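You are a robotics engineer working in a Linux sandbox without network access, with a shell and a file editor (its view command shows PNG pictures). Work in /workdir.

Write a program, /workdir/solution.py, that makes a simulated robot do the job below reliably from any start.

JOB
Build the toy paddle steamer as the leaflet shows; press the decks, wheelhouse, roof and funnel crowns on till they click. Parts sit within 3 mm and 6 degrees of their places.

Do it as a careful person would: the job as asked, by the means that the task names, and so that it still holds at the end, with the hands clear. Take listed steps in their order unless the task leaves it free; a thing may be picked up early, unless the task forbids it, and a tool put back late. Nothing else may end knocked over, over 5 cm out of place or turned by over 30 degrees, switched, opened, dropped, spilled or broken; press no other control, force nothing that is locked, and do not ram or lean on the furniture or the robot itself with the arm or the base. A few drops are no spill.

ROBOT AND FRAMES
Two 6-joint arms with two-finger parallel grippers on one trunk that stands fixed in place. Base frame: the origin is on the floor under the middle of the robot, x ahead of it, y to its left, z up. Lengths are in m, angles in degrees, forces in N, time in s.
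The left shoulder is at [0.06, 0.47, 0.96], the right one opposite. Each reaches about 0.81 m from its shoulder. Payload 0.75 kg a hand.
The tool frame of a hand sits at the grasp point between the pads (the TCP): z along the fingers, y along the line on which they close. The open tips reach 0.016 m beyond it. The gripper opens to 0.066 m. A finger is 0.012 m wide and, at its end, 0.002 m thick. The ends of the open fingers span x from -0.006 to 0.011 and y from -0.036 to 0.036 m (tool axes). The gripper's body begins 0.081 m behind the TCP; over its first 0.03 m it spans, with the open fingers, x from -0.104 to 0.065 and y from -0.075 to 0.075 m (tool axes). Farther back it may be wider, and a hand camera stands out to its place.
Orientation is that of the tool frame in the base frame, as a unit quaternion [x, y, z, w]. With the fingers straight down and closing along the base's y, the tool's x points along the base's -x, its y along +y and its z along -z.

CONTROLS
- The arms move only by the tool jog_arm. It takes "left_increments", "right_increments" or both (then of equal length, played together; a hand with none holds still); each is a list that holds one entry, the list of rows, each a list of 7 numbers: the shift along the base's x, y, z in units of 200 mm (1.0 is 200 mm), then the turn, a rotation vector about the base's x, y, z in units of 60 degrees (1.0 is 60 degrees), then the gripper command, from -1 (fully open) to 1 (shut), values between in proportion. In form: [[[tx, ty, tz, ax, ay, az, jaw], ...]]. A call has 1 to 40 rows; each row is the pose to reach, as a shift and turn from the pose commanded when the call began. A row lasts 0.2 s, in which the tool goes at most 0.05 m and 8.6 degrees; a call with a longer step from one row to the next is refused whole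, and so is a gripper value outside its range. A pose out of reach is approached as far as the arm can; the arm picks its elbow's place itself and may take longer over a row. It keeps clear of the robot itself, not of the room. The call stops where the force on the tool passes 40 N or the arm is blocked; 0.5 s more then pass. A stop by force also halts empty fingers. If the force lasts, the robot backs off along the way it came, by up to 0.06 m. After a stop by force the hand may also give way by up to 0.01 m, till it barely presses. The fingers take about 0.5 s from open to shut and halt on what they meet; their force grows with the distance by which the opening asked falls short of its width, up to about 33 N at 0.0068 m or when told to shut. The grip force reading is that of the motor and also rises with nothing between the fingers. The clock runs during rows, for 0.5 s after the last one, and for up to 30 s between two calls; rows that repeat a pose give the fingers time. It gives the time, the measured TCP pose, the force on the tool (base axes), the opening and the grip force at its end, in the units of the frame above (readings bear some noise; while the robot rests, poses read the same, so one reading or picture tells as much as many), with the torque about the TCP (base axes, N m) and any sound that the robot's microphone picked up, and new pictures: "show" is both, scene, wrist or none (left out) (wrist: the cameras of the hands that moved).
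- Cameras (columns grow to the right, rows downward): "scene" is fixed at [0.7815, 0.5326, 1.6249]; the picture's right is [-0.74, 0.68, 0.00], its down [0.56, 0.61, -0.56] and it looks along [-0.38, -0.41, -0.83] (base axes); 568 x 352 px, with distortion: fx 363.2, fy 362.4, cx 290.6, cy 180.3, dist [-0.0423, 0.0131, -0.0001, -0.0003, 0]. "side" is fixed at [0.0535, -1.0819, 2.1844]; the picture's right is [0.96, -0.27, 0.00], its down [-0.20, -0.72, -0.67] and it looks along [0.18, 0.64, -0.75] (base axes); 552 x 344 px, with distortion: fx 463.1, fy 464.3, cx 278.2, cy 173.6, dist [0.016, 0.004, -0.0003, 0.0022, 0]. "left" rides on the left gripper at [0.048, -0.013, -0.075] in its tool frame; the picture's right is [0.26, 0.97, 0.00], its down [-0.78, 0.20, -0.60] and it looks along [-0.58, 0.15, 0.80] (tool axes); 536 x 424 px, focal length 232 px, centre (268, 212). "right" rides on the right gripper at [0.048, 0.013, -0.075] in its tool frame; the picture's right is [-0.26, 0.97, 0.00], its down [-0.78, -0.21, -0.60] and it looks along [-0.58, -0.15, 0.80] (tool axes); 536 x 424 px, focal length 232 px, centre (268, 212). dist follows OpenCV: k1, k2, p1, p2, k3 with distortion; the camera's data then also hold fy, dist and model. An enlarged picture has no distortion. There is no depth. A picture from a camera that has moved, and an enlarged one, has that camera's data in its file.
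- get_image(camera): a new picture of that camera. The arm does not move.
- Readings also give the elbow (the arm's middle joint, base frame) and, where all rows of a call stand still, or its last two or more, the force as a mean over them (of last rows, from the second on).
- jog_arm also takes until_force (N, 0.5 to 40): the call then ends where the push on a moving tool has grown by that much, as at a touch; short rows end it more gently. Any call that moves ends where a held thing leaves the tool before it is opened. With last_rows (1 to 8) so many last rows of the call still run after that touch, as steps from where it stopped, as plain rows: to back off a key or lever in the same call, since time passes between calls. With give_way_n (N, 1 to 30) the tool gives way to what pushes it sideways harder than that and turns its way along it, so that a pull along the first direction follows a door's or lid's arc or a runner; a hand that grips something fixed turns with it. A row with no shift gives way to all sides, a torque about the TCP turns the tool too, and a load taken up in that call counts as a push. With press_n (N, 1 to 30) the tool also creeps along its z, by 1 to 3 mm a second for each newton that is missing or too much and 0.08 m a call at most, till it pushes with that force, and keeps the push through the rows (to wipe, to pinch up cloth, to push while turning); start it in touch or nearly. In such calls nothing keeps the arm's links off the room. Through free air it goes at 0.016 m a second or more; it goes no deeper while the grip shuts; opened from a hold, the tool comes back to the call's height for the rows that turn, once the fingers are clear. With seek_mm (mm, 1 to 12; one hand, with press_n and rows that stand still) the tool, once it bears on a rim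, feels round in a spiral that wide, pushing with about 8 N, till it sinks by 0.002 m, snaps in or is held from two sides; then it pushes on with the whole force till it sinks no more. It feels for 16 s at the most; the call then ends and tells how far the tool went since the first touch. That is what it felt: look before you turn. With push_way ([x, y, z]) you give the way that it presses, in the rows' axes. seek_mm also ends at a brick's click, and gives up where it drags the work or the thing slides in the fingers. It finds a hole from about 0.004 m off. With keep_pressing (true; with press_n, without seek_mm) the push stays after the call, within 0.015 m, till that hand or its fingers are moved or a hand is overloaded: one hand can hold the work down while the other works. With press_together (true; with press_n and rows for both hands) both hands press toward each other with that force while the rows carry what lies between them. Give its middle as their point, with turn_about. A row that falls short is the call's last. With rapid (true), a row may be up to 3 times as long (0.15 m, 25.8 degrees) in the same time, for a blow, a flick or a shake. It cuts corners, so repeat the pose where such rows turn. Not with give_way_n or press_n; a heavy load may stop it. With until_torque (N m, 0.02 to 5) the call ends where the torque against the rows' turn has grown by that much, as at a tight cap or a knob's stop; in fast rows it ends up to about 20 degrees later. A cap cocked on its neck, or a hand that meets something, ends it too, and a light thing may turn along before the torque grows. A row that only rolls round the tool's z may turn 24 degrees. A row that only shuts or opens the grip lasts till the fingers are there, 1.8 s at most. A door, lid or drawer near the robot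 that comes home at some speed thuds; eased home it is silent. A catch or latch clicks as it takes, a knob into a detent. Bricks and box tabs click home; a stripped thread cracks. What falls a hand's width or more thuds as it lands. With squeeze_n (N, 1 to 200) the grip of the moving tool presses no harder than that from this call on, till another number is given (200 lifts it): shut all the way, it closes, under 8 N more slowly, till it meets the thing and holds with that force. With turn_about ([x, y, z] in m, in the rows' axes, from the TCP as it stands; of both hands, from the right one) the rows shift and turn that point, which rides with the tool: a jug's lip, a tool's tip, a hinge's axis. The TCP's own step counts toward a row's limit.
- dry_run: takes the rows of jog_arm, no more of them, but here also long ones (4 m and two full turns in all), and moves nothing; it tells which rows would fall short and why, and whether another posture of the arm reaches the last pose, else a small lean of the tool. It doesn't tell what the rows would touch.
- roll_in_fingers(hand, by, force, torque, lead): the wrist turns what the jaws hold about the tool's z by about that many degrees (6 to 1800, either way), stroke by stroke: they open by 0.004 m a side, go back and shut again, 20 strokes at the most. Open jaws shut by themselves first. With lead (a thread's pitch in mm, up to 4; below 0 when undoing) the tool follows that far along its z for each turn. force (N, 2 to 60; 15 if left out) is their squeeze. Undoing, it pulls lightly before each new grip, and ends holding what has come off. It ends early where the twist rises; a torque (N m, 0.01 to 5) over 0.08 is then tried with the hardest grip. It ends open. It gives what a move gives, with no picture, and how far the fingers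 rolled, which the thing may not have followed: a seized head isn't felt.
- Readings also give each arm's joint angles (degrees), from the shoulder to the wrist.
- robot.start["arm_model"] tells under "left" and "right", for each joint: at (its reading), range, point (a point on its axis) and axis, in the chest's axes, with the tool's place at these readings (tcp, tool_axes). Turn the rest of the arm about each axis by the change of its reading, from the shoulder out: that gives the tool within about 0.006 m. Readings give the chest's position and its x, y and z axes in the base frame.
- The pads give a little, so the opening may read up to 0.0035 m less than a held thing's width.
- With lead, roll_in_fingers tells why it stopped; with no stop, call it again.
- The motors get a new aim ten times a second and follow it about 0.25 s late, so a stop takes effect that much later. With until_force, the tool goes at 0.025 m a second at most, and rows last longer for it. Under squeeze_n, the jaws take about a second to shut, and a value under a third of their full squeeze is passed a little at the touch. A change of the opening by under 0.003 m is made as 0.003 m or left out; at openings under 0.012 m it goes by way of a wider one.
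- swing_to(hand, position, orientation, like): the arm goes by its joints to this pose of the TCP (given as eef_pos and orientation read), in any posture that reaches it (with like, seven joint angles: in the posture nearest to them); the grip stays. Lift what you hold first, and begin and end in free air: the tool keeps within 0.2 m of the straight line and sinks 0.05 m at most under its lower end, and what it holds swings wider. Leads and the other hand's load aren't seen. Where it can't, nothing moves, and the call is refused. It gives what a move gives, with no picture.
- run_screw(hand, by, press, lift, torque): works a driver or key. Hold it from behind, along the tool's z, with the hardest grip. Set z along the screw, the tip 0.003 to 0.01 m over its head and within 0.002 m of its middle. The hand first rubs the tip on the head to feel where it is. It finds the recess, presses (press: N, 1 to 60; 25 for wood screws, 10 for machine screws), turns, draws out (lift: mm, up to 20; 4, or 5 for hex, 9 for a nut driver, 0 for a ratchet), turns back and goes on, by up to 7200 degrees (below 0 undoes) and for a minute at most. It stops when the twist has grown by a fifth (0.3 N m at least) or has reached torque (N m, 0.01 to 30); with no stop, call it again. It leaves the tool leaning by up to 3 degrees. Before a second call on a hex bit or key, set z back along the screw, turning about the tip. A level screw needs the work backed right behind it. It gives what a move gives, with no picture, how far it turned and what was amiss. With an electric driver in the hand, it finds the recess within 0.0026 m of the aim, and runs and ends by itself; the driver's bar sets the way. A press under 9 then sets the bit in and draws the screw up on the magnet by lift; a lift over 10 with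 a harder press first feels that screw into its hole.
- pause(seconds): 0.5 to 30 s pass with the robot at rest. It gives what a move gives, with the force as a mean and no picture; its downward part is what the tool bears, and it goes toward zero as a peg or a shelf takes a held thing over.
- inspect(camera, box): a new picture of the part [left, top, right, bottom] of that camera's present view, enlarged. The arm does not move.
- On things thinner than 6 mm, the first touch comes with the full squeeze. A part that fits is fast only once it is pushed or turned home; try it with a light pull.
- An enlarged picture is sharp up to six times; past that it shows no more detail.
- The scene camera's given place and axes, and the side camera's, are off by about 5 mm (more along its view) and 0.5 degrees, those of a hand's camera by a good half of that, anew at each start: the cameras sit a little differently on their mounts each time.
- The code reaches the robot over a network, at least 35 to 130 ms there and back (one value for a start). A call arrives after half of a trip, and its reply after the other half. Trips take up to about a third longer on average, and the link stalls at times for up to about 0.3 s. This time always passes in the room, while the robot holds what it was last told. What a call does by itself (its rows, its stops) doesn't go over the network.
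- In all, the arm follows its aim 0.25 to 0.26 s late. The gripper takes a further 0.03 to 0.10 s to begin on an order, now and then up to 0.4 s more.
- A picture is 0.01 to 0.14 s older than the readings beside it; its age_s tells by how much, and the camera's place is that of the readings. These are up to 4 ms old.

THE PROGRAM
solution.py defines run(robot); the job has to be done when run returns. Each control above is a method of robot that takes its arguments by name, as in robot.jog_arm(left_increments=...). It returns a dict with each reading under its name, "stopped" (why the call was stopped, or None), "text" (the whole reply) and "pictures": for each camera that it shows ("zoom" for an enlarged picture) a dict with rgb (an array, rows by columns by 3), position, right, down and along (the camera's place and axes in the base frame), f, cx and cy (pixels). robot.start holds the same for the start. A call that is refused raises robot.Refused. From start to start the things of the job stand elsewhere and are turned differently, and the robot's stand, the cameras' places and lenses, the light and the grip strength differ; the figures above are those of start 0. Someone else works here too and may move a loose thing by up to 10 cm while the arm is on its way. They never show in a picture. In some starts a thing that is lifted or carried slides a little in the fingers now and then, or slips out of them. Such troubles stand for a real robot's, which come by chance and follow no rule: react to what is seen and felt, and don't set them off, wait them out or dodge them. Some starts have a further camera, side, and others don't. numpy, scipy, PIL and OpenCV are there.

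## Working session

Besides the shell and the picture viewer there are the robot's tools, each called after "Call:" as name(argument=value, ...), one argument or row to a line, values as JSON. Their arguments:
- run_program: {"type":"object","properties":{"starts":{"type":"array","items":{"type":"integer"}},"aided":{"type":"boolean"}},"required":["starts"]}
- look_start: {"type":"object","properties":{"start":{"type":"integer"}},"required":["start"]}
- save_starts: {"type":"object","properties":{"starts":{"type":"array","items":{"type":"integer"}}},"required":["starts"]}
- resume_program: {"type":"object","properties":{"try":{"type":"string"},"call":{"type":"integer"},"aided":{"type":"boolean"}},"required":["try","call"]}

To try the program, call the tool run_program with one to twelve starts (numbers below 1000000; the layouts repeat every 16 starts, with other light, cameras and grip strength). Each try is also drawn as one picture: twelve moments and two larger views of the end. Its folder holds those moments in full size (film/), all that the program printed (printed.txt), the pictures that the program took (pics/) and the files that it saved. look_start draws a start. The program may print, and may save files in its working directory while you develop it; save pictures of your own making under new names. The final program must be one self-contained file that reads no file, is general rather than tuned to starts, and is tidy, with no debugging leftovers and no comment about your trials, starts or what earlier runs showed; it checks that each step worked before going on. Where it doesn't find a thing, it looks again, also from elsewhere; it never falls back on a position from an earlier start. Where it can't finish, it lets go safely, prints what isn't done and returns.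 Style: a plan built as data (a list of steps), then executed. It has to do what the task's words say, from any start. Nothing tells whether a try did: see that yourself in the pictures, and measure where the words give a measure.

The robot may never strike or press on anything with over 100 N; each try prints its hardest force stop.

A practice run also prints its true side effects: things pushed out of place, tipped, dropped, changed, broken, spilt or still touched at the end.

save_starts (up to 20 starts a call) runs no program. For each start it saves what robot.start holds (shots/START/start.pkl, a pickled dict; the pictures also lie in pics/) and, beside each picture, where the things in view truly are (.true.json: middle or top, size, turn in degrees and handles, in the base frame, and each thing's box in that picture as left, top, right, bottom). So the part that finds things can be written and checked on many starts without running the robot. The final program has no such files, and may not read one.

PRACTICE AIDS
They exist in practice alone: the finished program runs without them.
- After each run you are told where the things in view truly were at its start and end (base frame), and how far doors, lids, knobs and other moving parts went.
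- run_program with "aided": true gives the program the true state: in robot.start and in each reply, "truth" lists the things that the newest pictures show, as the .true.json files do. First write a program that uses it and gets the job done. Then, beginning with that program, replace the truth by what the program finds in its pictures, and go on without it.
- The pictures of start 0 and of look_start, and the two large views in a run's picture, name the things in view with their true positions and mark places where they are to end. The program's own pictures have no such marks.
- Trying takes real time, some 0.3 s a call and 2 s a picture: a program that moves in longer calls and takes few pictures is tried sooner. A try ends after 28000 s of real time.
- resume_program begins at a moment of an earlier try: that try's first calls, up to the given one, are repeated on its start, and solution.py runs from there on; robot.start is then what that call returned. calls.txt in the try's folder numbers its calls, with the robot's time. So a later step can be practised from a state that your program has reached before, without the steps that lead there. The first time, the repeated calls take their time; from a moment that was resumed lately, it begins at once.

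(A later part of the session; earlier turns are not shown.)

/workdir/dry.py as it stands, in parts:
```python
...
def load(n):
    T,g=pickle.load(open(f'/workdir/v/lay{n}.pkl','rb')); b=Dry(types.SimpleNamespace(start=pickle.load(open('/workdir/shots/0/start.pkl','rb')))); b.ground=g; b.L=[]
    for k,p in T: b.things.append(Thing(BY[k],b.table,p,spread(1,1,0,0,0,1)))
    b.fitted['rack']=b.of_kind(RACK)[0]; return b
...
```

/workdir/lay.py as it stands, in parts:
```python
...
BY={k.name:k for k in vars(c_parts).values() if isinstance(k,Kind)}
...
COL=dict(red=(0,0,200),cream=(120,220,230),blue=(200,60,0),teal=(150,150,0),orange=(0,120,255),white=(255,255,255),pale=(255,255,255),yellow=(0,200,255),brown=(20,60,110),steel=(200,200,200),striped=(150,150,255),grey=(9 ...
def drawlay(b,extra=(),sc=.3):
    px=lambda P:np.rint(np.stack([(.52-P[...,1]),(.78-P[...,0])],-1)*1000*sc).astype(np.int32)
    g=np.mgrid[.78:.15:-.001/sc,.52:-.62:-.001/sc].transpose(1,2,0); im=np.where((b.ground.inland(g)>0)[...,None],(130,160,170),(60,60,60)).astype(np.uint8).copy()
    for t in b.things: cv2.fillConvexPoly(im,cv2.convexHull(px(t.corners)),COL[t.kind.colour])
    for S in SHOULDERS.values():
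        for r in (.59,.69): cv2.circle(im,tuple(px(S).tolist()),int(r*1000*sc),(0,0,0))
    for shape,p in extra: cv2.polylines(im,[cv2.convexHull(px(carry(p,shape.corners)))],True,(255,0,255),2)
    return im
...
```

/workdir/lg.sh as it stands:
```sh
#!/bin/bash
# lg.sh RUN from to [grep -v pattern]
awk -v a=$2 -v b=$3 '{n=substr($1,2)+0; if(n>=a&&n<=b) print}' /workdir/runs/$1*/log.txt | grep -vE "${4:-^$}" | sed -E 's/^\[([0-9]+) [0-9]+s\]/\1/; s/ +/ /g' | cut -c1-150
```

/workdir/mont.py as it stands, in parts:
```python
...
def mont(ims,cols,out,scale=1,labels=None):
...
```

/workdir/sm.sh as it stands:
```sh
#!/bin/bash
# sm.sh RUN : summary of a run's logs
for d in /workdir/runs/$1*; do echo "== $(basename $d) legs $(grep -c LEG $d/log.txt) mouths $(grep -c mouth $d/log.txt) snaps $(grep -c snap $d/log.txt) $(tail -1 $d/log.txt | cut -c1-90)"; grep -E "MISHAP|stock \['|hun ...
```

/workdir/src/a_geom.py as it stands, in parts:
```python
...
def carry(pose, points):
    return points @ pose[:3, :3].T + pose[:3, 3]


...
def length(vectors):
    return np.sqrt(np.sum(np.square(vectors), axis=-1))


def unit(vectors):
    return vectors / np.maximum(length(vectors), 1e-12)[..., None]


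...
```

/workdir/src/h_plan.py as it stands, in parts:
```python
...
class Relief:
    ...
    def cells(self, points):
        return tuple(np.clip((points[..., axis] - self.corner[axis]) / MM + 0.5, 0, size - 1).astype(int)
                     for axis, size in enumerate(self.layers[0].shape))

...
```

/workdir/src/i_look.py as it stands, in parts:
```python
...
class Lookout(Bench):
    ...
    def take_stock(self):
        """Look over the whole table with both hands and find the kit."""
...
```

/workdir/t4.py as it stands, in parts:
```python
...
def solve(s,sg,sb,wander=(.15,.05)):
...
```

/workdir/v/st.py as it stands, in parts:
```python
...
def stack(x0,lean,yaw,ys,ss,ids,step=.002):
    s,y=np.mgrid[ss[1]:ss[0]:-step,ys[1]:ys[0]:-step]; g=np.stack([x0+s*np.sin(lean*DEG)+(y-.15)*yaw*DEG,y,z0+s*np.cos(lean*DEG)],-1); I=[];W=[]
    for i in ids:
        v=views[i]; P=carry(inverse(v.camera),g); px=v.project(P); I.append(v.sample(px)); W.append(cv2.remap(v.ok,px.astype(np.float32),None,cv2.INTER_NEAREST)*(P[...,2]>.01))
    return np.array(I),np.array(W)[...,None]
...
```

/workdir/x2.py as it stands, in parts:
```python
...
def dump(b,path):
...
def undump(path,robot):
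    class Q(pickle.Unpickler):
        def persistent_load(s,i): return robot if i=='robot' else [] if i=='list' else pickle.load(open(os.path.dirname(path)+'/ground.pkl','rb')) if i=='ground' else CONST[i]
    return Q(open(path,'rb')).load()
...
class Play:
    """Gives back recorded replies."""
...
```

Call:
run_program(
  starts=[34,37,38,42,43],
)

```text
start 34: the program ran to its end; ended at 2095 s after 1997 calls; force stops 0; side effects: none; picture: runs/036_start34/film.png
truly, at the start (base frame, m): boat hull middle [0.529, -0.032, 0.773], turned -96.0 degrees; ballast bar middle [0.375, 0.019, 0.756], turned -12.0 degrees; clockwork motor middle [0.37, 0.13, 0.759], turned -159.0 degrees; paddle wheel middle [0.406, -0.094, 0.773], turned -95.0 degrees; deck pillar middle [0.283, 0.054, 0.769], turned 145.0 degrees; deck pillar middle [0.507, 0.136, 0.769], turned 114.0 degrees; deck pillar middle [0.246, 0.324, 0.769], turned -16.0 degrees; deck pillar middle [0.386, 0.042, 0.769], turned -80.0 degrees; boat funnel middle [0.372, -0.268, 0.771], turned 180.0 degrees; boat funnel middle [0.397, -0.157, 0.771], turned -133.0 degrees; boat saloon middle [0.436, 0.202, 0.762], turned -88.0 degrees; boat mast middle [0.343, 0.326, 0.8], turned -83.0 degrees; life ring middle [0.358, 0.197, 0.778], turned -83.0 degrees; main deck middle [0.521, 0.253, 0.758], turned -78.0 degrees; funnel crown middle [0.594, -0.445, 0.756], turned 138.0 degrees; funnel crown middle [0.431, -0.245, 0.756], turned 100.0 degrees
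truly, at the end (base frame, m): boat hull middle [0.4, -0.064, 0.773], turned 146.0 degrees; clockwork motor middle [0.446, -0.096, 0.763], turned -34.0 degrees; paddle wheel middle [0.502, -0.134, 0.777], turned 146.0 degrees; deck pillar middle [0.446, -0.119, 0.798], turned 66.0 degrees; deck pillar middle [0.349, -0.053, 0.798], turned 108.0 degrees; deck pillar middle [0.369, -0.021, 0.798], turned 90.0 degrees; deck pillar middle [0.467, -0.087, 0.798], turned -135.0 degrees; boat funnel middle [0.411, -0.071, 0.841], turned 26.0 degrees; boat funnel middle [0.439, -0.091, 0.841], turned 178.0 degrees; boat saloon middle [0.408, -0.07, 0.798], turned -34.0 degrees; boat mast middle [0.323, -0.013, 0.818], turned -5.0 degrees; boat flag middle [0.334, -0.02, 0.856], turned 147.0 degrees; life ring middle [0.302, 0.002, 0.789], turned 142.0 degrees; main deck middle [0.404, -0.067, 0.786], turned 146.0 degrees; funnel crown middle [0.411, -0.071, 0.862], turned 124.0 degrees; funnel crown middle [0.439, -0.091, 0.862], turned 169.0 degrees

start 37: the program ran to its end; ended at 886 s after 867 calls; force stops 1, the hardest at 41 N; side effects: boat hull on the floor; boat pillar4 on the floor; guest box leaflet was pushed out of place; picture: runs/036_start37/film.png
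truly, at the start (base frame, m): boat hull middle [0.507, -0.119, 0.758], turned -104.0 degrees; ballast bar middle [0.559, -0.207, 0.741], turned 66.0 degrees; clockwork motor middle [0.445, -0.292, 0.744], turned 110.0 degrees; paddle wheel middle [0.387, -0.139, 0.757], turned -77.0 degrees; deck pillar middle [0.521, 0.121, 0.754], turned -75.0 degrees; deck pillar middle [0.43, 0.033, 0.754], turned 108.0 degrees; deck pillar middle [0.458, -0.081, 0.754], turned 75.0 degrees; deck pillar middle [0.354, 0.143, 0.754], turned -180.0 degrees; boat funnel middle [0.376, -0.329, 0.756], turned 169.0 degrees; boat funnel middle [0.424, -0.434, 0.756], turned 131.0 degrees; boat saloon middle [0.35, 0.051, 0.747], turned -101.0 degrees; boat mast middle [0.475, 0.25, 0.785], turned -101.0 degrees; boat flag middle [0.568, 0.108, 0.743], turned -33.0 degrees; life ring middle [0.45, 0.123, 0.763], turned -101.0 degrees; main deck middle [0.615, 0.176, 0.742], turned 92.0 degrees; funnel crown middle [0.284, -0.219, 0.74], turned 25.0 degrees
truly, at the end (base frame, m): boat hull middle [0.093, 0.719, 0.012], turned 52.0 degrees; ballast bar middle [0.352, 0.197, 0.741], turned -11.0 degrees; clockwork motor middle [0.305, -0.243, 0.744], turned 178.0 degrees; paddle wheel middle [0.42, -0.643, 0.757], turned -87.0 degrees; deck pillar middle [0.649, -0.046, 0.743], turned -42.0 degrees; deck pillar middle [0.413, 0.185, 0.74], turned -111.0 degrees; deck pillar middle [0.36, 0.21, 0.74], turned -101.0 degrees; deck pillar middle [0.573, -0.001, 0.0], turned 54.0 degrees; boat funnel middle [0.376, -0.329, 0.756], turned 169.0 degrees; boat funnel middle [0.424, -0.434, 0.756], turned 131.0 degrees; boat saloon middle [0.533, -0.674, 0.747], turned 70.0 degrees;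 boat mast middle [0.493, 0.331, 0.785], turned -117.0 degrees; boat flag middle [0.555, 0.151, 0.743], turned 15.0 degrees; life ring middle [0.433, 0.215, 0.763], turned -118.0 degrees; main deck middle [0.594, 0.249, 0.742], turned 106.0 degrees; funnel crown middle [0.27, -0.229, 0.74], turned 26.0 degrees
Stopped: no hull is to be seen. Not done: motor, ballast, main deck, paddle wheel, saloon, aft port pillar, aft starboard pillar, forward port pillar, forward starboard pillar, upper deck, aft funnel, forward funnel, wheelhouse, aft crown, forward crown, roof, mast, life ring, flag

start 38: the program ran to its end; ended at 1262 s after 1158 calls; force stops 0; side effects: none; picture: runs/036_start38/film.png
truly, at the start (base frame, m): boat hull middle [0.505, -0.033, 0.755], turned -93.0 degrees; ballast bar middle [0.343, 0.03, 0.738], turned -1.0 degrees; clockwork motor middle [0.411, 0.085, 0.741], turned 177.0 degrees; paddle wheel middle [0.371, -0.048, 0.755], turned -93.0 degrees; deck pillar middle [0.309, 0.094, 0.751], turned -60.0 degrees; deck pillar middle [0.586, 0.125, 0.751], turned 124.0 degrees; deck pillar middle [0.442, 0.121, 0.751], turned -71.0 degrees; deck pillar middle [0.349, 0.008, 0.751], turned 13.0 degrees; boat funnel middle [0.337, -0.351, 0.753], turned -38.0 degrees; boat funnel middle [0.281, -0.218, 0.753], turned -68.0 degrees; boat saloon middle [0.48, 0.217, 0.744], turned -84.0 degrees; boat mast middle [0.395, 0.282, 0.782], turned -103.0 degrees; boat flag middle [0.553, 0.276, 0.757], turned -7.0 degrees; life ring middle [0.366, 0.155, 0.76], turned -103.0 degrees; main deck middle [0.573, 0.289, 0.74], turned -97.0 degrees; funnel crown middle [0.432, 0.027, 0.738], turned -63.0 degrees
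truly, at the end (base frame, m): boat hull middle [0.409, -0.069, 0.755], turned 161.0 degrees; ballast bar middle [0.379, -0.058, 0.742], turned -19.0 degrees; clockwork motor middle [0.462, -0.087, 0.745], turned -19.0 degrees; paddle wheel middle [0.526, -0.108, 0.759], turned 161.0 degrees; deck pillar middle [0.48, -0.073, 0.78], turned -146.0 degrees; deck pillar middle [0.369, -0.035, 0.78], turned 104.0 degrees; deck pillar middle [0.356, -0.071, 0.78], turned -112.0 degrees; boat funnel middle [0.421, -0.072, 0.822], turned 177.0 degrees; boat funnel middle [0.454, -0.083, 0.822], turned 157.0 degrees; boat saloon middle [0.418, -0.071, 0.78], turned 161.0 degrees; boat mast middle [0.322, -0.039, 0.8], turned 110.0 degrees; boat flag middle [0.335, -0.043, 0.838], turned 162.0 degrees; life ring middle [0.297, -0.03, 0.771], turned -10.0 degrees; main deck middle [0.414, -0.07, 0.768], turned 161.0 degrees; funnel crown middle [0.421, -0.072, 0.844], turned -27.0 degrees; funnel crown middle [0.454, -0.083, 0.844], turned -79.0 degrees

start 42: the program ran to its end; ended at 757 s after 730 calls; force stops 0; side effects: none; picture: runs/036_start42/film.png
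truly, at the start (base frame, m): boat hull middle [0.587, -0.136, 0.762], turned -79.0 degrees; ballast bar middle [0.475, -0.046, 0.745], turned -166.0 degrees; clockwork motor middle [0.407, -0.111, 0.748], turned 47.0 degrees; paddle wheel middle [0.455, -0.178, 0.761], turned -93.0 degrees; deck pillar middle [0.427, 0.259, 0.758], turned 56.0 degrees; deck pillar middle [0.438, 0.014, 0.758], turned -2.0 degrees; deck pillar middle [0.531, 0.044, 0.758], turned -171.0 degrees; deck pillar middle [0.421, -0.036, 0.758], turned 102.0 degrees; boat funnel middle [0.533, -0.36, 0.76], turned -170.0 degrees; boat funnel middle [0.459, -0.345, 0.76], turned -142.0 degrees; boat saloon middle [0.541, 0.105, 0.75], turned -96.0 degrees; boat mast middle [0.483, 0.177, 0.789], turned -105.0 degrees; boat flag middle [0.444, 0.17, 0.765], turned -141.0 degrees; life ring middle [0.45, 0.051, 0.767], turned -105.0 degrees; main deck middle [0.638, 0.144, 0.746], turned -93.0 degrees; funnel crown middle [0.439, -0.43, 0.744], turned 11.0 degrees
truly, at the end (base frame, m): boat hull middle [0.458, -0.126, 0.762], turned 129.0 degrees; ballast bar middle [0.439, -0.102, 0.749], turned -51.0 degrees; clockwork motor middle [0.494, -0.17, 0.752], turned -50.0 degrees; paddle wheel middle [0.413, -0.671, 0.761], turned 33.0 degrees; deck pillar middle [0.427, 0.259, 0.758], turned 56.0 degrees; deck pillar middle [0.438, 0.014, 0.758], turned -2.0 degrees; deck pillar middle [0.531, 0.044, 0.758], turned -171.0 degrees; deck pillar middle [0.406, 0.058, 0.769], turned 74.0 degrees; boat funnel middle [0.533, -0.36, 0.76], turned -170.0 degrees; boat funnel middle [0.459, -0.345, 0.76], turned -142.0 degrees; boat saloon middle [0.541, 0.105, 0.75], turned -96.0 degrees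; boat mast middle [0.483, 0.177, 0.789], turned -105.0 degrees; boat flag middle [0.444, 0.17, 0.765], turned -141.0 degrees; life ring middle [0.45, 0.051, 0.767], turned -105.0 degrees; main deck middle [0.53, -0.07, 0.758], turned 72.0 degrees; funnel crown middle [0.439, -0.43, 0.744], turned 11.0 degrees
Stopped: the main deck cannot be reached. Not done: main deck, paddle wheel, saloon, aft port pillar, aft starboard pillar, forward port pillar, forward starboard pillar, upper deck, aft funnel, forward funnel, wheelhouse, aft crown, forward crown, roof, mast, life ring, flag

start 43: the program ran to its end; ended at 965 s after 892 calls; force stops 0; side effects: none; picture: runs/036_start43/film.png
truly, at the start (base frame, m): boat hull middle [0.573, -0.141, 0.764], turned -91.0 degrees; ballast bar middle [0.358, 0.297, 0.747], turned 97.0 degrees; clockwork motor middle [0.572, 0.111, 0.75], turned -113.0 degrees; paddle wheel middle [0.453, -0.108, 0.764], turned -74.0 degrees; deck pillar middle [0.574, 0.362, 0.76], turned -39.0 degrees; deck pillar middle [0.361, 0.063, 0.76], turned -161.0 degrees; deck pillar middle [0.486, 0.015, 0.76], turned 179.0 degrees; deck pillar middle [0.477, 0.115, 0.76], turned -115.0 degrees; boat funnel middle [0.386, -0.234, 0.762], turned -21.0 degrees; boat funnel middle [0.471, -0.193, 0.762], turned 172.0 degrees; boat saloon middle [0.527, 0.274, 0.753], turned -99.0 degrees; boat mast middle [0.459, 0.307, 0.791], turned -93.0 degrees; boat flag middle [0.413, 0.393, 0.749], turned 163.0 degrees; life ring middle [0.452, 0.177, 0.769], turned -93.0 degrees; main deck middle [0.606, 0.254, 0.748], turned -89.0 degrees; funnel crown middle [0.361, -0.179, 0.746], turned 124.0 degrees
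truly, at the end (base frame, m): boat hull middle [0.383, 0.018, 0.764], turned 110.0 degrees; ballast bar middle [0.372, 0.049, 0.751], turned 110.0 degrees; clockwork motor middle [0.402, -0.034, 0.754], turned -70.0 degrees; paddle wheel middle [0.426, -0.098, 0.767], turned -70.0 degrees; deck pillar middle [0.424, -0.04, 0.789], turned -117.0 degrees; deck pillar middle [0.389, -0.053, 0.789], turned 21.0 degrees; deck pillar middle [0.384, 0.071, 0.789], turned 123.0 degrees; deck pillar middle [0.348, 0.058, 0.789], turned -118.0 degrees; boat funnel middle [0.399, -0.026, 0.831], turned 114.0 degrees; boat funnel middle [0.387, 0.006, 0.831], turned -103.0 degrees; boat saloon middle [0.386, 0.009, 0.789], turned -70.0 degrees; boat mast middle [0.351, 0.105, 0.809], turned 174.0 degrees; boat flag middle [0.356, 0.093, 0.847], turned 111.0 degrees; life ring middle [0.342, 0.13, 0.78], turned -125.0 degrees; main deck middle [0.384, 0.014, 0.777], turned 110.0 degrees; funnel crown middle [0.399, -0.026, 0.853], turned 15.0 degrees
```

```bash
cd /workdir; ./sm.sh 036; cat runs/036*/printed.txt; for d in runs/036*; do grep LEG $d/log.txt | tail -1 | sed 's/.*real/real/'; done
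```

```text
== 036_start34 legs 34 mouths 70 snaps 6 [1996 2091s] PLACED flag flag q 0.77 [0.6 0.1 1.3] [-0.1  0.2  0.7]
[498 576s] MISHAP the hull is not where it was
[531 604s] GONE flag [np.float64(0.22810884333150583), np.float64(0.4098943627605243), np.float64(0.21714280628261798)]
[531 604s] hunt []
[664 743s] MISHAP the upper deck does not go in
[697 768s] hunt []
[828 900s] MISHAP the upper deck does not go in
[861 925s] hunt []
[997 1064s] MISHAP the upper deck does not go in
[1030 1089s] hunt []
[1161 1223s] MISHAP the upper deck does not go in
[1197 1250s] hunt []
[1211 1266s] MISHAP the hull is not where it was
== 036_start37 legs 4 mouths 3 snaps 0 [866 874s] hunt ['hull', 'pillar']
[136 159s] MISHAP the hull is not where it was
[156 170s] GONE roof [np.float64(0.00740062578763798), np.float64(0.003319238822440886), np.float64(0.0060686512229527825)]
[156 170s] GONE ballast [np.float64(0.014302630089326269), np.float64(0.023367183805119804), np.float64(0.015556416737292822), np.
[156 170s] GONE motor [np.float64(0.03314550066954381), np.float64(0.03932953768008204), np.float64(0.02808812679164074)]
[156 170s] GONE pillar [np.float64(0.0777407703448479), np.float64(0.039518093408990845)]
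[156 170s] GONE pillar [np.float64(0.06395931427038616), np.float64(0.05567044237416943), np.float64(0.004680747870391456)]
[156 170s] GONE pillar [np.float64(0.0056793482117450484), np.float64(0.05453049690993409)]
[156 170s] GONE flag [np.float64(0.0180410989890385), np.float64(0.055259657238249424)]
[156 170s] hunt ['hull', 'ballast', 'motor', 'pillar', 'flag']
[180 198s] GONE crown [np.float64(0.13378170254204533), np.float64(0.10669290429997998), np.float64(0.13134273155578977)]
[180 198s] hunt ['hull', 'pillar', 'flag']
[189 217s] GONE main deck [np.float64(0.014039567341614755), np.float64(0.05331469899071385)]
== 036_start38 legs 27 mouths 40 snaps 6 [1157 1258s] PLACED flag flag q 0.71 [0.5 0.  1.4] [-0.2  0.5  0.8]
[318 350s] MISHAP the main deck does not go in
[352 381s] hunt []
[449 478s] MISHAP the main deck does not go in
[483 509s] hunt []
[777 841s] MISHAP stopped in row 4 (right hand): the held thing left the tool; the commanded pose is now the measured one
[798 856s] hunt []
[800 861s] MISHAP the upper deck is not where it was
[820 873s] hunt []
== 036_start42 legs 12 mouths 15 snaps 0 [729 748s] hunt []
[241 274s] MISHAP stopped in row 11 (right hand): the held thing left the tool; the commanded pose is now the measured one
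[262 286s] hunt []
[264 294s] MISHAP the ballast is not where it was
[284 303s] hunt []
[284 303s] MISHAP the ballast cannot be reached
[304 318s] hunt []
[477 506s] MISHAP the main deck does not go in
[509 533s] hunt []
[517 546s] MISHAP the main deck is not where it was
[533 559s] hunt []
[533 559s] MISHAP the main deck cannot be reached
[549 574s] hunt []
== 036_start43 legs 26 mouths 25 snaps 6 [891 962s] PLACED flag flag q 0.78 [ 0.9 -0.   1.3] [-0.3  0.6  0.7]
[294 328s] MISHAP stopped in row 4 (left hand): the held thing left the tool; the commanded pose is now the measured one
[315 343s] hunt []
Stopped: no hull is to be seen. Not done: motor, ballast, main deck, paddle wheel, saloon, aft port pillar, aft starboard pillar, forward port pillar, forward starboard pillar, upper deck, aft funnel, forward funnel, wheelhouse, aft crown, forward crown, roof, mast, life ring, flag
Stopped: the main deck cannot be reached. Not done: main deck, paddle wheel, saloon, aft port pillar, aft starboard pillar, forward port pillar, forward starboard pillar, upper deck, aft funnel, forward funnel, wheelhouse, aft crown, forward crown, roof, mast, life ring, flag
real 3645 cpu 140 rss 720
real 213 cpu 31 rss 720
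real 1567 cpu 94 rss 724
real 660 cpu 66 rss 719
real 1191 cpu 77 rss 719
```

View /workdir/runs/036_start37/film.png

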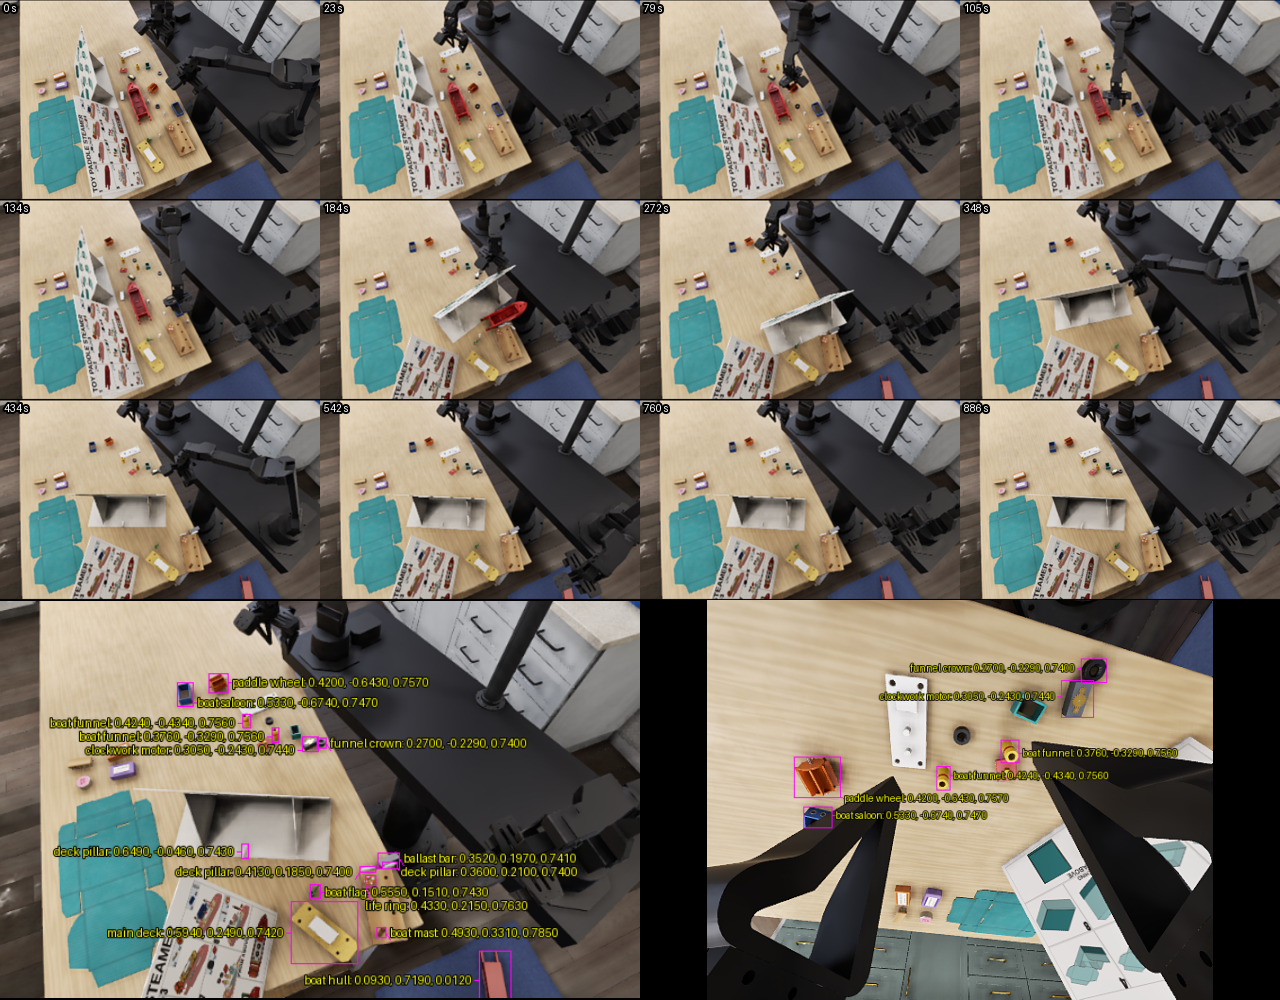

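```bash
cd /workdir && ./lg.sh 036_start37 0 140 adopt; tail -5 v/mon.txt; sort -k2 -n v/mon.txt | head -3
```

```text
66 stock [] 0.7309023056330661
66 LEG paddle wheel -> table right cost 6.9 tilt 3/2 skew 0 pinch [4. 9. 0.] spare [16. 16.] [ 0.4 -0.14] [ 0.43 -0.64] real 109 cpu 24 rss 720
69 look paddle wheel 0.83 d2.4/0.1
70 approach 24 2 [-0.2 0.2 2.2] 
71 look paddle wheel 0.88 d0.4/0.2
72 approach 18 2 [0.3 0.3 2.7] 
73 approach 0 2 [ 0. -0.3 2.2] 
74 approach 0 0.7 [-0.1 0.2 -0.2] 
75 look paddle wheel 0.89 d0.6/0.1
76 grip 48.0 49.4
78 look paddle wheel 0.91 d0.4/0.5
78 inhand [-0.5 -0.1 -0. 0.3 -0.2 0.4]
80 approach 11 2 [-0.2 -1.2 2.1] 
81 look paddle wheel 0.89 d0.0/0.1
82 approach 5 2 [-0.5 -0.3 2.1] 
83 look paddle wheel 0.89 d0.0/0.0
84 approach 2 2 [ 0.1 -0.2 2.7] 
84 mouth [ 0.1 -0.2 4.2]
85 down 0.0 [0.3 0.2 0.2] F [-1.6, 1.1, 0.7] 
88 look paddle wheel 0.87 d1.9/0.8
88 PLACED table paddle wheel q 0.87 [ 0.5 -0.4 -0. ] [ 0.7 0.3 -0. ]
88 LEG crown -> table right cost 9.0 tilt 10/10 skew 0 pinch [0. 0. 5.] spare [16. 16.] [ 0.44 -0.03] [ 0.37 -0.4 ] real 151 cpu 27 rss 720
90 look crown 0.85 d0.8/0.1
91 approach 14 2 [1.3 0.1 3.2] 
92 approach 14 0.7 [ 0.9 -0.4 1.2] 
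93 look crown 0.84 d0.4/0.1
94 approach 8 2 [0.5 0.3 2.3] 
95 approach 0 2 [-0.5 -0.9 0.4] 
96 approach 0 0.7 [-0.7 -1.5 -0.8] 
97 approach 0 0 [ 0.2 0.4 -1. ] 
98 look crown 0.85 d0.4/0.1
99 grip 24.400000000000002 26.0
101 look crown 0.78 d1.3/1.4
101 inhand [-0. 0.4 -0.7 0.9 -1.1 0.2]
103 approach 11 2 [0.9 0.4 3. ] 
104 look crown 0.75 d0.0/0.2
105 approach 5 2 [ 0.2 -0.1 2.7] 
106 approach 5 0.7 [-0.7 0.3 0.8] 
107 look crown 0.77 d0.0/0.1
108 approach 2 2 [ 0.5 -0.4 1.4] 
108 mouth [ 0.5 -0.4 2.9]
109 down 0.0 [0.2 0.1 0.7] F [-2.1, 0.4, 1.8] 
112 look crown 0.84 d0.7/0.3
112 PLACED table crown q 0.84 [ 0.5 -0.2 -0. ] [-0. -0. -0.3]
112 LEG saloon -> table right cost 9.3 tilt 10/10 skew 0 pinch [ 0. 0. 13.] spare [16. 16.] [0.36 0.05] [ 0.54 -0.67] real 182 cpu 29 rss 720
114 look saloon 0.70 d1.0/0.1
115 approach 20 2 [1.2 0.6 3.1] 
116 approach 20 0.7 [-0.7 -0.8 -0.3] 
117 look saloon 0.73 d0.1/0.1
118 approach 14 2 [-0. 0.3 2.2] 
119 approach 0 2 [-0.3 -0.9 0. ] 
120 approach 0 0.7 [-0.2 0.3 0.4] 
121 look saloon 0.74 d0.3/0.1
122 grip 38.699999999999996 40.0
124 look saloon 0.79 d1.0/0.4
124 inhand [0.8 0. 0.6 0.2 0.2 0. ]
126 approach 11 2 [ 0.6 -0.2 2.3] 
127 look saloon 0.76 d3.2/0.1
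128 approach 5 2 [-0.8 0.3 1.1] 
129 look saloon 0.74 d0.3/0.0
130 approach 2 2 [-1.9 0.4 0.7] 
130 mouth [-2. 0.4 2.2]
131 down 0.0 [0.8 0.1 1. ] F [-0.2, 0.6, 0.8] 
134 look saloon 0.73 d2.0/0.3
134 PLACED table saloon q 0.73 [ 1.2 -0.5 -0. ] [ 0. -0. 0.2]
134 LEG hull -> hull right cost 5.7 tilt 5/5 skew 0 pinch [ 10. -31. 19.] spare [16. 16.] [ 0.49 -0.12] [ 0.4 -0.05] real 213 cpu 31 rss 720
136 look hull 0.01 d0.2/0.1
136 MISHAP the hull is not where it was
04:35:28 3615 0.05
04:35:48 3610 0.04
04:36:08 3616 0.27
04:36:28 3587 0.76
04:36:48 3593 1.03
03:34:59 710 2.22
03:44:01 994 0.52
03:42:20 1011 0.61
```

```bash
cd /workdir && cat lay.py ortho.py rec.py mont.py; cat > t16.py <<'EOF'
from x2 import *
from lay import drawlay
import types
b=undump(f'runs/{sys.argv[1]}/s/L{sys.argv[2]}.pkl',None)
cv2.imwrite('v/a.png',drawlay(b,[]))
EOF
python t16.py 036_start37 134
```

```text
from x1 import *
from mont import mont
import c_parts,types
BY={k.name:k for k in vars(c_parts).values() if isinstance(k,Kind)}
def loadlay(s):
    T,g=pickle.load(open(f'/workdir/v/lay{s}.pkl','rb')); b=Bench(types.SimpleNamespace(start=pickle.load(open('/workdir/shots/0/start.pkl','rb')))); b.ground=g
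    for n,p in T: b.things.append(Thing(BY[n],b.table,p,spread(1,1,0,0,0,1)))
    return b
COL=dict(red=(0,0,200),cream=(120,220,230),blue=(200,60,0),teal=(150,150,0),orange=(0,120,255),white=(255,255,255),pale=(255,255,255),yellow=(0,200,255),brown=(20,60,110),steel=(200,200,200),striped=(150,150,255),grey=(90,90,90),black=(0,0,0),green=(0,170,0),beech=(90,140,190))
def drawlay(b,extra=(),sc=.3):
    px=lambda P:np.rint(np.stack([(.52-P[...,1]),(.78-P[...,0])],-1)*1000*sc).astype(np.int32)
    g=np.mgrid[.78:.15:-.001/sc,.52:-.62:-.001/sc].transpose(1,2,0); im=np.where((b.ground.inland(g)>0)[...,None],(130,160,170),(60,60,60)).astype(np.uint8).copy()
    for t in b.things: cv2.fillConvexPoly(im,cv2.convexHull(px(t.corners)),COL[t.kind.colour])
    for S in SHOULDERS.values():
        for r in (.59,.69): cv2.circle(im,tuple(px(S).tolist()),int(r*1000*sc),(0,0,0))
    for shape,p in extra: cv2.polylines(im,[cv2.convexHull(px(carry(p,shape.corners)))],True,(255,0,255),2)
    return im
if __name__=='__main__': mont([drawlay(loadlay(s)) for s in range(16)],4,'v/a.png',1,range(16))
from show import *
from dev import *
def ortho(p,c,yaw,z,w,h,s=4,grid=10):
    xs=(np.arange(w*s)/s-w/2); ys=(h/2-np.arange(h*s)/s)
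    X,Y=np.meshgrid(xs,ys); P=np.stack([X,Y,0*X],-1)/1000@Rz(yaw).T+[c[0],c[1],z]
    uv=proj(p,P).astype(np.float32)-0.5
    im=cv2.remap(p['rgb'][:,:,::-1].copy(),uv[...,0],uv[...,1],cv2.INTER_CUBIC)
    o=im.copy()
    for x in range(-(w//2//grid)*grid,w//2+1,grid):
        cv2.line(o,(int((x+w/2)*s),0),(int((x+w/2)*s),h*s),(255,255,0),1)
        if x%20==0: cv2.putText(im,str(x),(int((x+w/2)*s)-10,h*s-3),0,0.4,(0,255,255),1);cv2.putText(o,str(x),(int((x+w/2)*s)-10,h*s-3),0,0.4,(0,255,255),1)
    for y in range(-(h//2//grid)*grid,h//2+1,grid): cv2.line(o,(0,int((h/2-y)*s)),(w*s,int((h/2-y)*s)),(255,255,0),1)
    return cv2.addWeighted(im,0.75,o,0.25,0)
if __name__=='__main__':
    st,log=load('runs/008_start7/log.pkl')
    ims=[ortho(log[i],(0.467,0.041),-91,0.734+0.034,320,100,3) for i in (42,48,74,84)]
    ims+=[ortho(log[113],(0.514,0.385),98,0.742,200,70,4),ortho(log[16],(0.516,-0.192),95,0.742,200,70,4),ortho(log[122],(0.35,0.318),-90,0.752,240,100,3),ortho(log[92],(0.35,0.318),-90,0.752,240,100,3)]
    mont(ims,2,'v/a.png')
"""Recording wrapper for development."""
import pickle
class Rec:
    def __init__(s,robot):
        s.r=robot; s.start=robot.start; s.Refused=robot.Refused; s.f=open('rec.pkl','wb'); s.n=0; s.truth=robot.start.get('truth'); s.t=0
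        pickle.dump(('start',{},dict(robot.start)),s.f)
    def __getattr__(s,name):
        def call(**kw):
            out=getattr(s.r,name)(**kw); s.n+=1; s.t=out.get('t',s.t)
            if out.get('truth'): s.truth=out['truth']
            pickle.dump((name,kw,dict(out)),s.f); s.f.flush(); return out
        return call
def records(path):
    f=open(path,'rb')
    while True:
        try: yield pickle.load(f)
        except EOFError: return
import sys,cv2,numpy as np
def mont(ims,cols,out,scale=1,labels=None):
    ims=[cv2.imread(i) if isinstance(i,str) else i for i in ims]
    if scale!=1: ims=[cv2.resize(i,None,fx=scale,fy=scale,interpolation=cv2.INTER_AREA if scale<1 else cv2.INTER_CUBIC) for i in ims]
    h=max(i.shape[0] for i in ims);w=max(i.shape[1] for i in ims)
    rows=(len(ims)+cols-1)//cols
    M=np.zeros((rows*h,cols*w,3),np.uint8)
    for k,i in enumerate(ims):
        if i.ndim==2: i=cv2.cvtColor(i,cv2.COLOR_GRAY2BGR)
        M[k//cols*h:k//cols*h+i.shape[0],k%cols*w:k%cols*w+i.shape[1]]=i
        if labels: cv2.putText(M,str(labels[k]),(k%cols*w+3,k//cols*h+14),0,0.5,(0,255,255),1,cv2.LINE_AA)
    cv2.imwrite(out,M)
if __name__=='__main__':
    mont(sys.argv[4:],int(sys.argv[2]),sys.argv[1],float(sys.argv[3]),[a.split('/')[-1][:-4] for a in sys.argv[4:]])
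```

View /workdir/v/a.png

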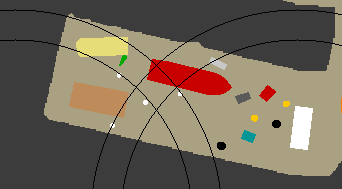

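```bash
cd /workdir && grep -l -i leaflet shots/*/pics/*.true.json | head; grep -h -i -o '"[a-z ]*leaflet[a-z ]*"[^}]*}' shots/*/pics/*.true.json | head -8; cat mklay.py; cat > t16.py <<'EOF'
from x2 import *
from lay import COL,BY
from mont import mont
ims=[]
for n in range(16):
    T,g=pickle.load(open(f'/workdir/v/lay{n}.pkl','rb'))
    im=np.where((g.depth>0)[...,None],(130,160,170),(60,60,60)).astype(np.uint8)
    im[g.behind>0]=(90,60,60)
    im=im.copy()
    for k,p in T: cv2.fillConvexPoly(im,cv2.convexHull(np.stack(g.cells(carry(p,BY[k].shape.corners))[::-1],-1)),COL[BY[k].colour])
    ims.append(im[30:230,50:][::-1,::-1].copy())
mont(ims,4,'v/a.png',1,range(16))
EOF
python t16.py
```

```text
import pickle,glob,json,collections
L={}
for s in range(16):
    st,log=pickle.load(open(glob.glob(f'runs/01[67]_start{s}/log.pkl')[0],'rb')); seen={}
    if s==0: print(log[0].keys())
    for t in (st.get('truth') or [])+[t for l in log for t in l.get('truth') or []]: seen.setdefault((t['name'],tuple(round(c/0.004) for c in t['centre'][:2])),t)
    L[s]=list(seen.values()); c=collections.Counter(t['name'] for t in L[s]); print(s,len(seen),{k:v for k,v in c.items() if v!={'deck pillar':4,'boat funnel':2,'funnel crown':2}.get(k,1)})
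print(set(t['name'] for l in L.values() for t in l))
pickle.dump(L,open('layouts.pkl','wb'))
```

View /workdir/v/a.png

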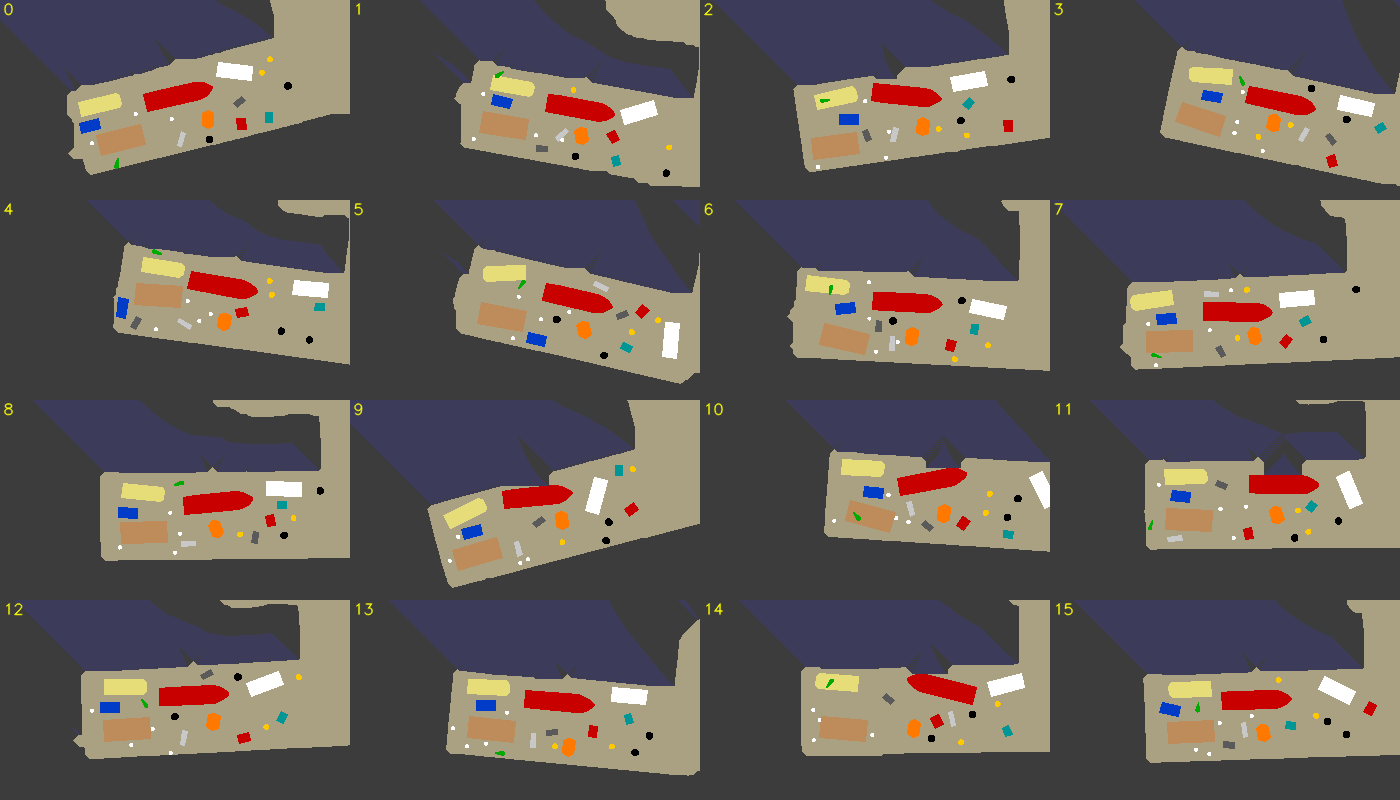

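```bash
cd /workdir && cat pshapes.py | head -30; cat > t17.py <<'EOF'
from x2 import *
from mont import mont
def survey(folder):
    """replay take_stock, return builder and views"""
    class B(Logged):
        def note(s,*a): pass
        def panorama(s,*a):
            v=super().panorama(*a); s.views.append(v); return v
    b=B(Play(folder)); b.views=[]; b.take_stock(); return b
if __name__=='__main__':
    b=survey(sys.argv[1])
    mont([(v.rgb[...,::-1].clip(0,1)*255).astype(np.uint8) for v in b.views[:12]],4,'v/a.png',.33,range(12))
    pickle.dump([( (v.rgb.clip(0,1)*255).astype(np.uint8),v.camera,v.focal,v.centre) for v in b.views]+[b.floor],open('v/sv.pkl','wb'))
EOF
time python t17.py 036_start43
```

```text
import sys; sys.path.insert(0,'/workdir/src')
from d_sight import *
import json,os
VAL=json.load(open('/workdir/dims.json')) if os.path.exists('/workdir/dims.json') else {}
USED={}
def build(kind,over={}):
    def d(n,v):
        k=kind+'.'+n; VAL.setdefault(k,v); USED.setdefault(kind,{})[k]=1
        return VAL[k]+over.get(k,0)
    return globals()['_'+kind](d)
def _hull(d):
    H=d('H',36); st=d('stern',-94); w=d('w',36); c=d('fil',1.0)
    xs=(70,78,88,98,108,116,124,131,135)
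    out=np.array(mirrored([(st,w-1.2),(st+1.2,w),(60,w)]+[(x,d(f'yy{x}',y)) for x,y in zip(xs,(35.9,35.3,33,30,26.4,21.9,15.5,9.4,5.4))]+[(d('tip',137.6),1.6)]))
    def inset(c):
        e=unit(np.roll(out,-1,0)-out); n=np.c_[e[:,1],-e[:,0]]; m=np.roll(n,1,0); return out+c*(n+m)/(1+np.sum(n*m,1))[:,None]
    body=Loft([[(x,y,z) for x,y in inset(k)] for k,z in((d('fb',1.),0),(0,d('fb',1.)),(0,H-c),(c,H))])
    r0,r1,rw=d('r0',-89),d('r1',81),d('rw',29.7); L=d('ledge',26); F=d('floor',3)
    rec=prism(mirrored([(r0,rw),(d('cx',69),rw),(r1,d('cy',18))]),L,H+.01)
    h0,h1=d('h0',-85),d('h1',68)
    hold=block(h1-h0,2*d('hw',25),F,L+.01,(h0+h1)/2)
    S=[Solid('red',body,[rec,hold,peg(d('mr',4.7),H-14,H+.01,d('mx',95))]),Solid('red',peg(d('br',4.5),H,48,d('bx',121),bevel=d('bb',1)))]
    ph=d('ph',7); t=d('pt',2)
    for n,x,a,b in(('m',-52,46,24),('b',27,58,20)):
        x=d(n+'px',x);a=d(n+'pa',a);b=d(n+'pb',b)
        S.append(Solid('red',block(a+2*t,b+2*t,F,ph,x),[block(a,b,F,ph-d('pc',1.2)+.01,x),Loft([[(x+i*(a/2+k),j*(b/2+k),z) for i,j in((1,1),(-1,1),(-1,-1),(1,-1))] for k,z in((0,ph-d('pc',1.2)),(d('pc',1.2),ph+.01))])]))
    yi,yo,oz,ot=d('oi',27),d('oo',35),d('oz',16),d('ot',34); sx,sw,sz,cw,cz=d('sx',-123),d('sw',3),d('sz',24),d('scw',5),d('scz',31)
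    for m in(1,-1):
        a,b=sorted((m*yi,m*yo))
        S.append(Solid('red',block(st+140,yo-yi,oz,ot,(st-140)/2,m*(yi+yo)/2),[plate([(sx-sw,cz),(sx+sw,cz),(sx+cw,ot+.01),(sx-cw,ot+.01)],a-.01,b+.01),plate([(sx-sw,sz),(sx+sw,sz),(sx+sw,cz+.01),(sx-sw,cz+.01)],a-.01,b+.01)]))
real	0m18.417s
user	0m16.806s
sys	0m1.327s
```

View /workdir/v/a.png

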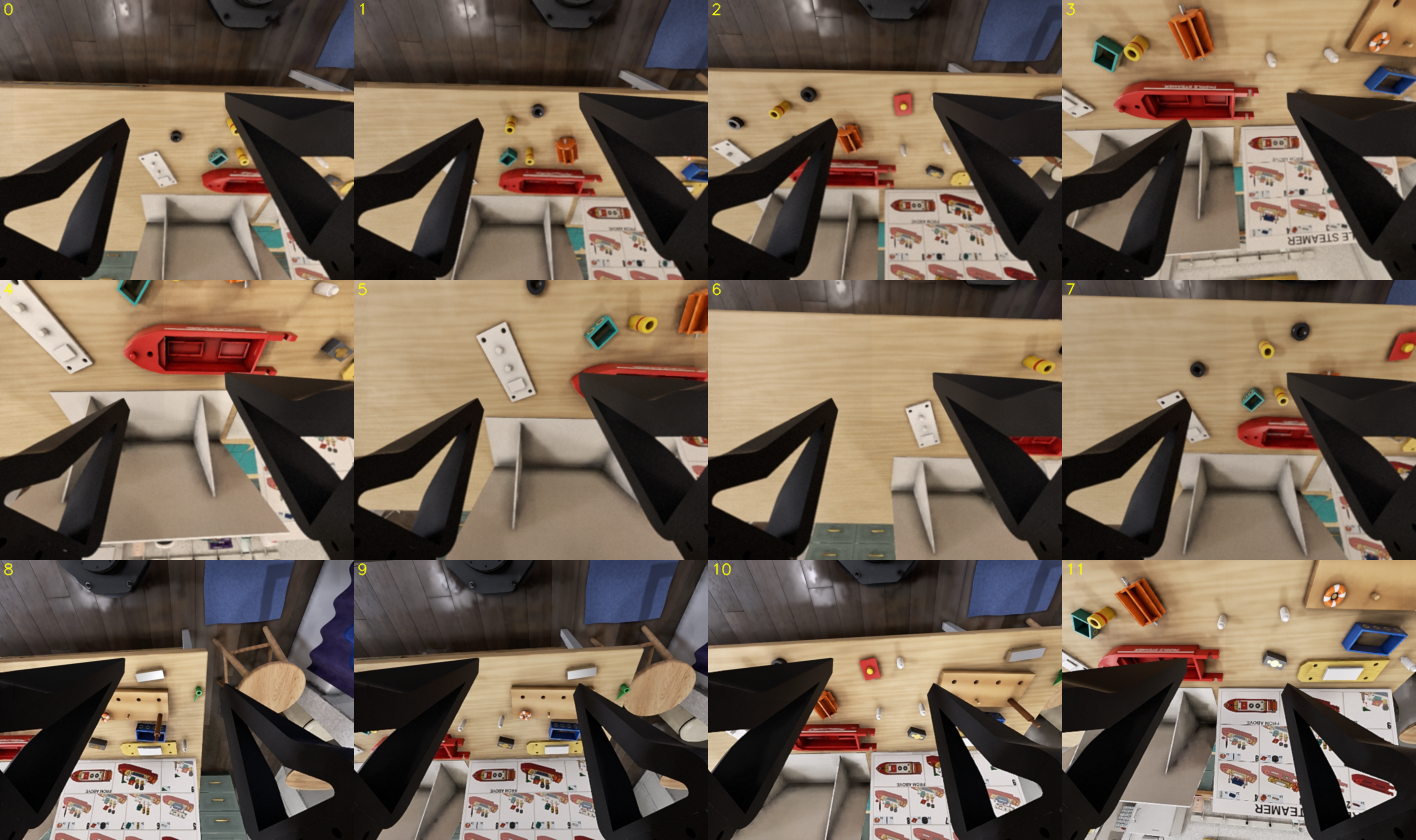

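```bash
cd /workdir && cat > t18.py <<'EOF'
from x2 import *
*V,floor=pickle.load(open('v/sv.pkl','rb'))
def tri(*obs):
    A=np.zeros((3,3));b=np.zeros(3);R=[]
    for k,u,v in obs:
        im,C,f,c=V[k]; p=(np.array([u-k%4*354,v-k//4*280])+.5)/.33-.5
        d=C[:3,:3]@unit(np.r_[(p-c)/f,1]); M=np.eye(3)-np.outer(d,d); A+=M; b+=M@C[:3,3]; R.append((M,C[:3,3]))
    P=np.linalg.solve(A,b); return ((P-Z*floor)/MM).round(),[round(length(M@(P-c))/MM,1) for M,c in R]
for n,o in dict(apexL=[(3,1199,218),(4,214,497),(7,1319,553),(11,1166,775)],apexR=[(4,63,505),(5,513,530),(6,935,554),(7,1158,552)],footL=[(3,1207,129),(4,200,395),(7,1291,458),(11,1187,689)],footR=[(4,93,396),(5,520,422),(6,924,459),(7,1196,458)],
 baseR=[(4,50,391),(5,486,417),(6,893,457),(0,141,195)],baseL=[(3,1233,128),(11,1214,688),(2,879,190)],topL=[(3,1239,249),(4,287,533),(11,1188,809)],panelfootR=[(5,495,466),(6,892,490),(0,143,222)],lfoot=[(3,1241,126),(11,1220,688),(2,886,190),(1,585,197)],lfootL=[(8,197,756),(9,631,753)],ltop=[(3,1247,249),(11,1197,808)]).items(): print(n,*tri(*o))
EOF
python t18.py
```

```text
apexL [ 726. -123.  211.] [np.float64(3.9), np.float64(12.3), np.float64(11.8), np.float64(4.6)]
apexR [ 721. -391.  215.] [np.float64(22.6), np.float64(10.0), np.float64(3.1), np.float64(34.2)]
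footL [ 690. -122.   -5.] [np.float64(4.8), np.float64(8.4), np.float64(6.4), np.float64(3.2)]
footR [ 682. -382.   10.] [np.float64(7.8), np.float64(0.6), np.float64(5.7), np.float64(11.4)]
baseR [ 677. -467.    3.] [np.float64(2.9), np.float64(2.7), np.float64(3.8), np.float64(3.3)]
baseL [688. -45.  -8.] [np.float64(1.2), np.float64(3.1), np.float64(2.4)]
topL [716. -48. 267.] [np.float64(1.0), np.float64(1.5), np.float64(2.2)]
panelfootR [ 846. -466.   17.] [np.float64(6.9), np.float64(2.4), np.float64(8.9)]
lfoot [656. -21.  17.] [np.float64(6.2), np.float64(4.0), np.float64(2.2), np.float64(5.0)]
lfootL [493. 387. 111.] [np.float64(0.8), np.float64(0.8)]
ltop [719. -32. 267.] [np.float64(0.4), np.float64(0.4)]
```

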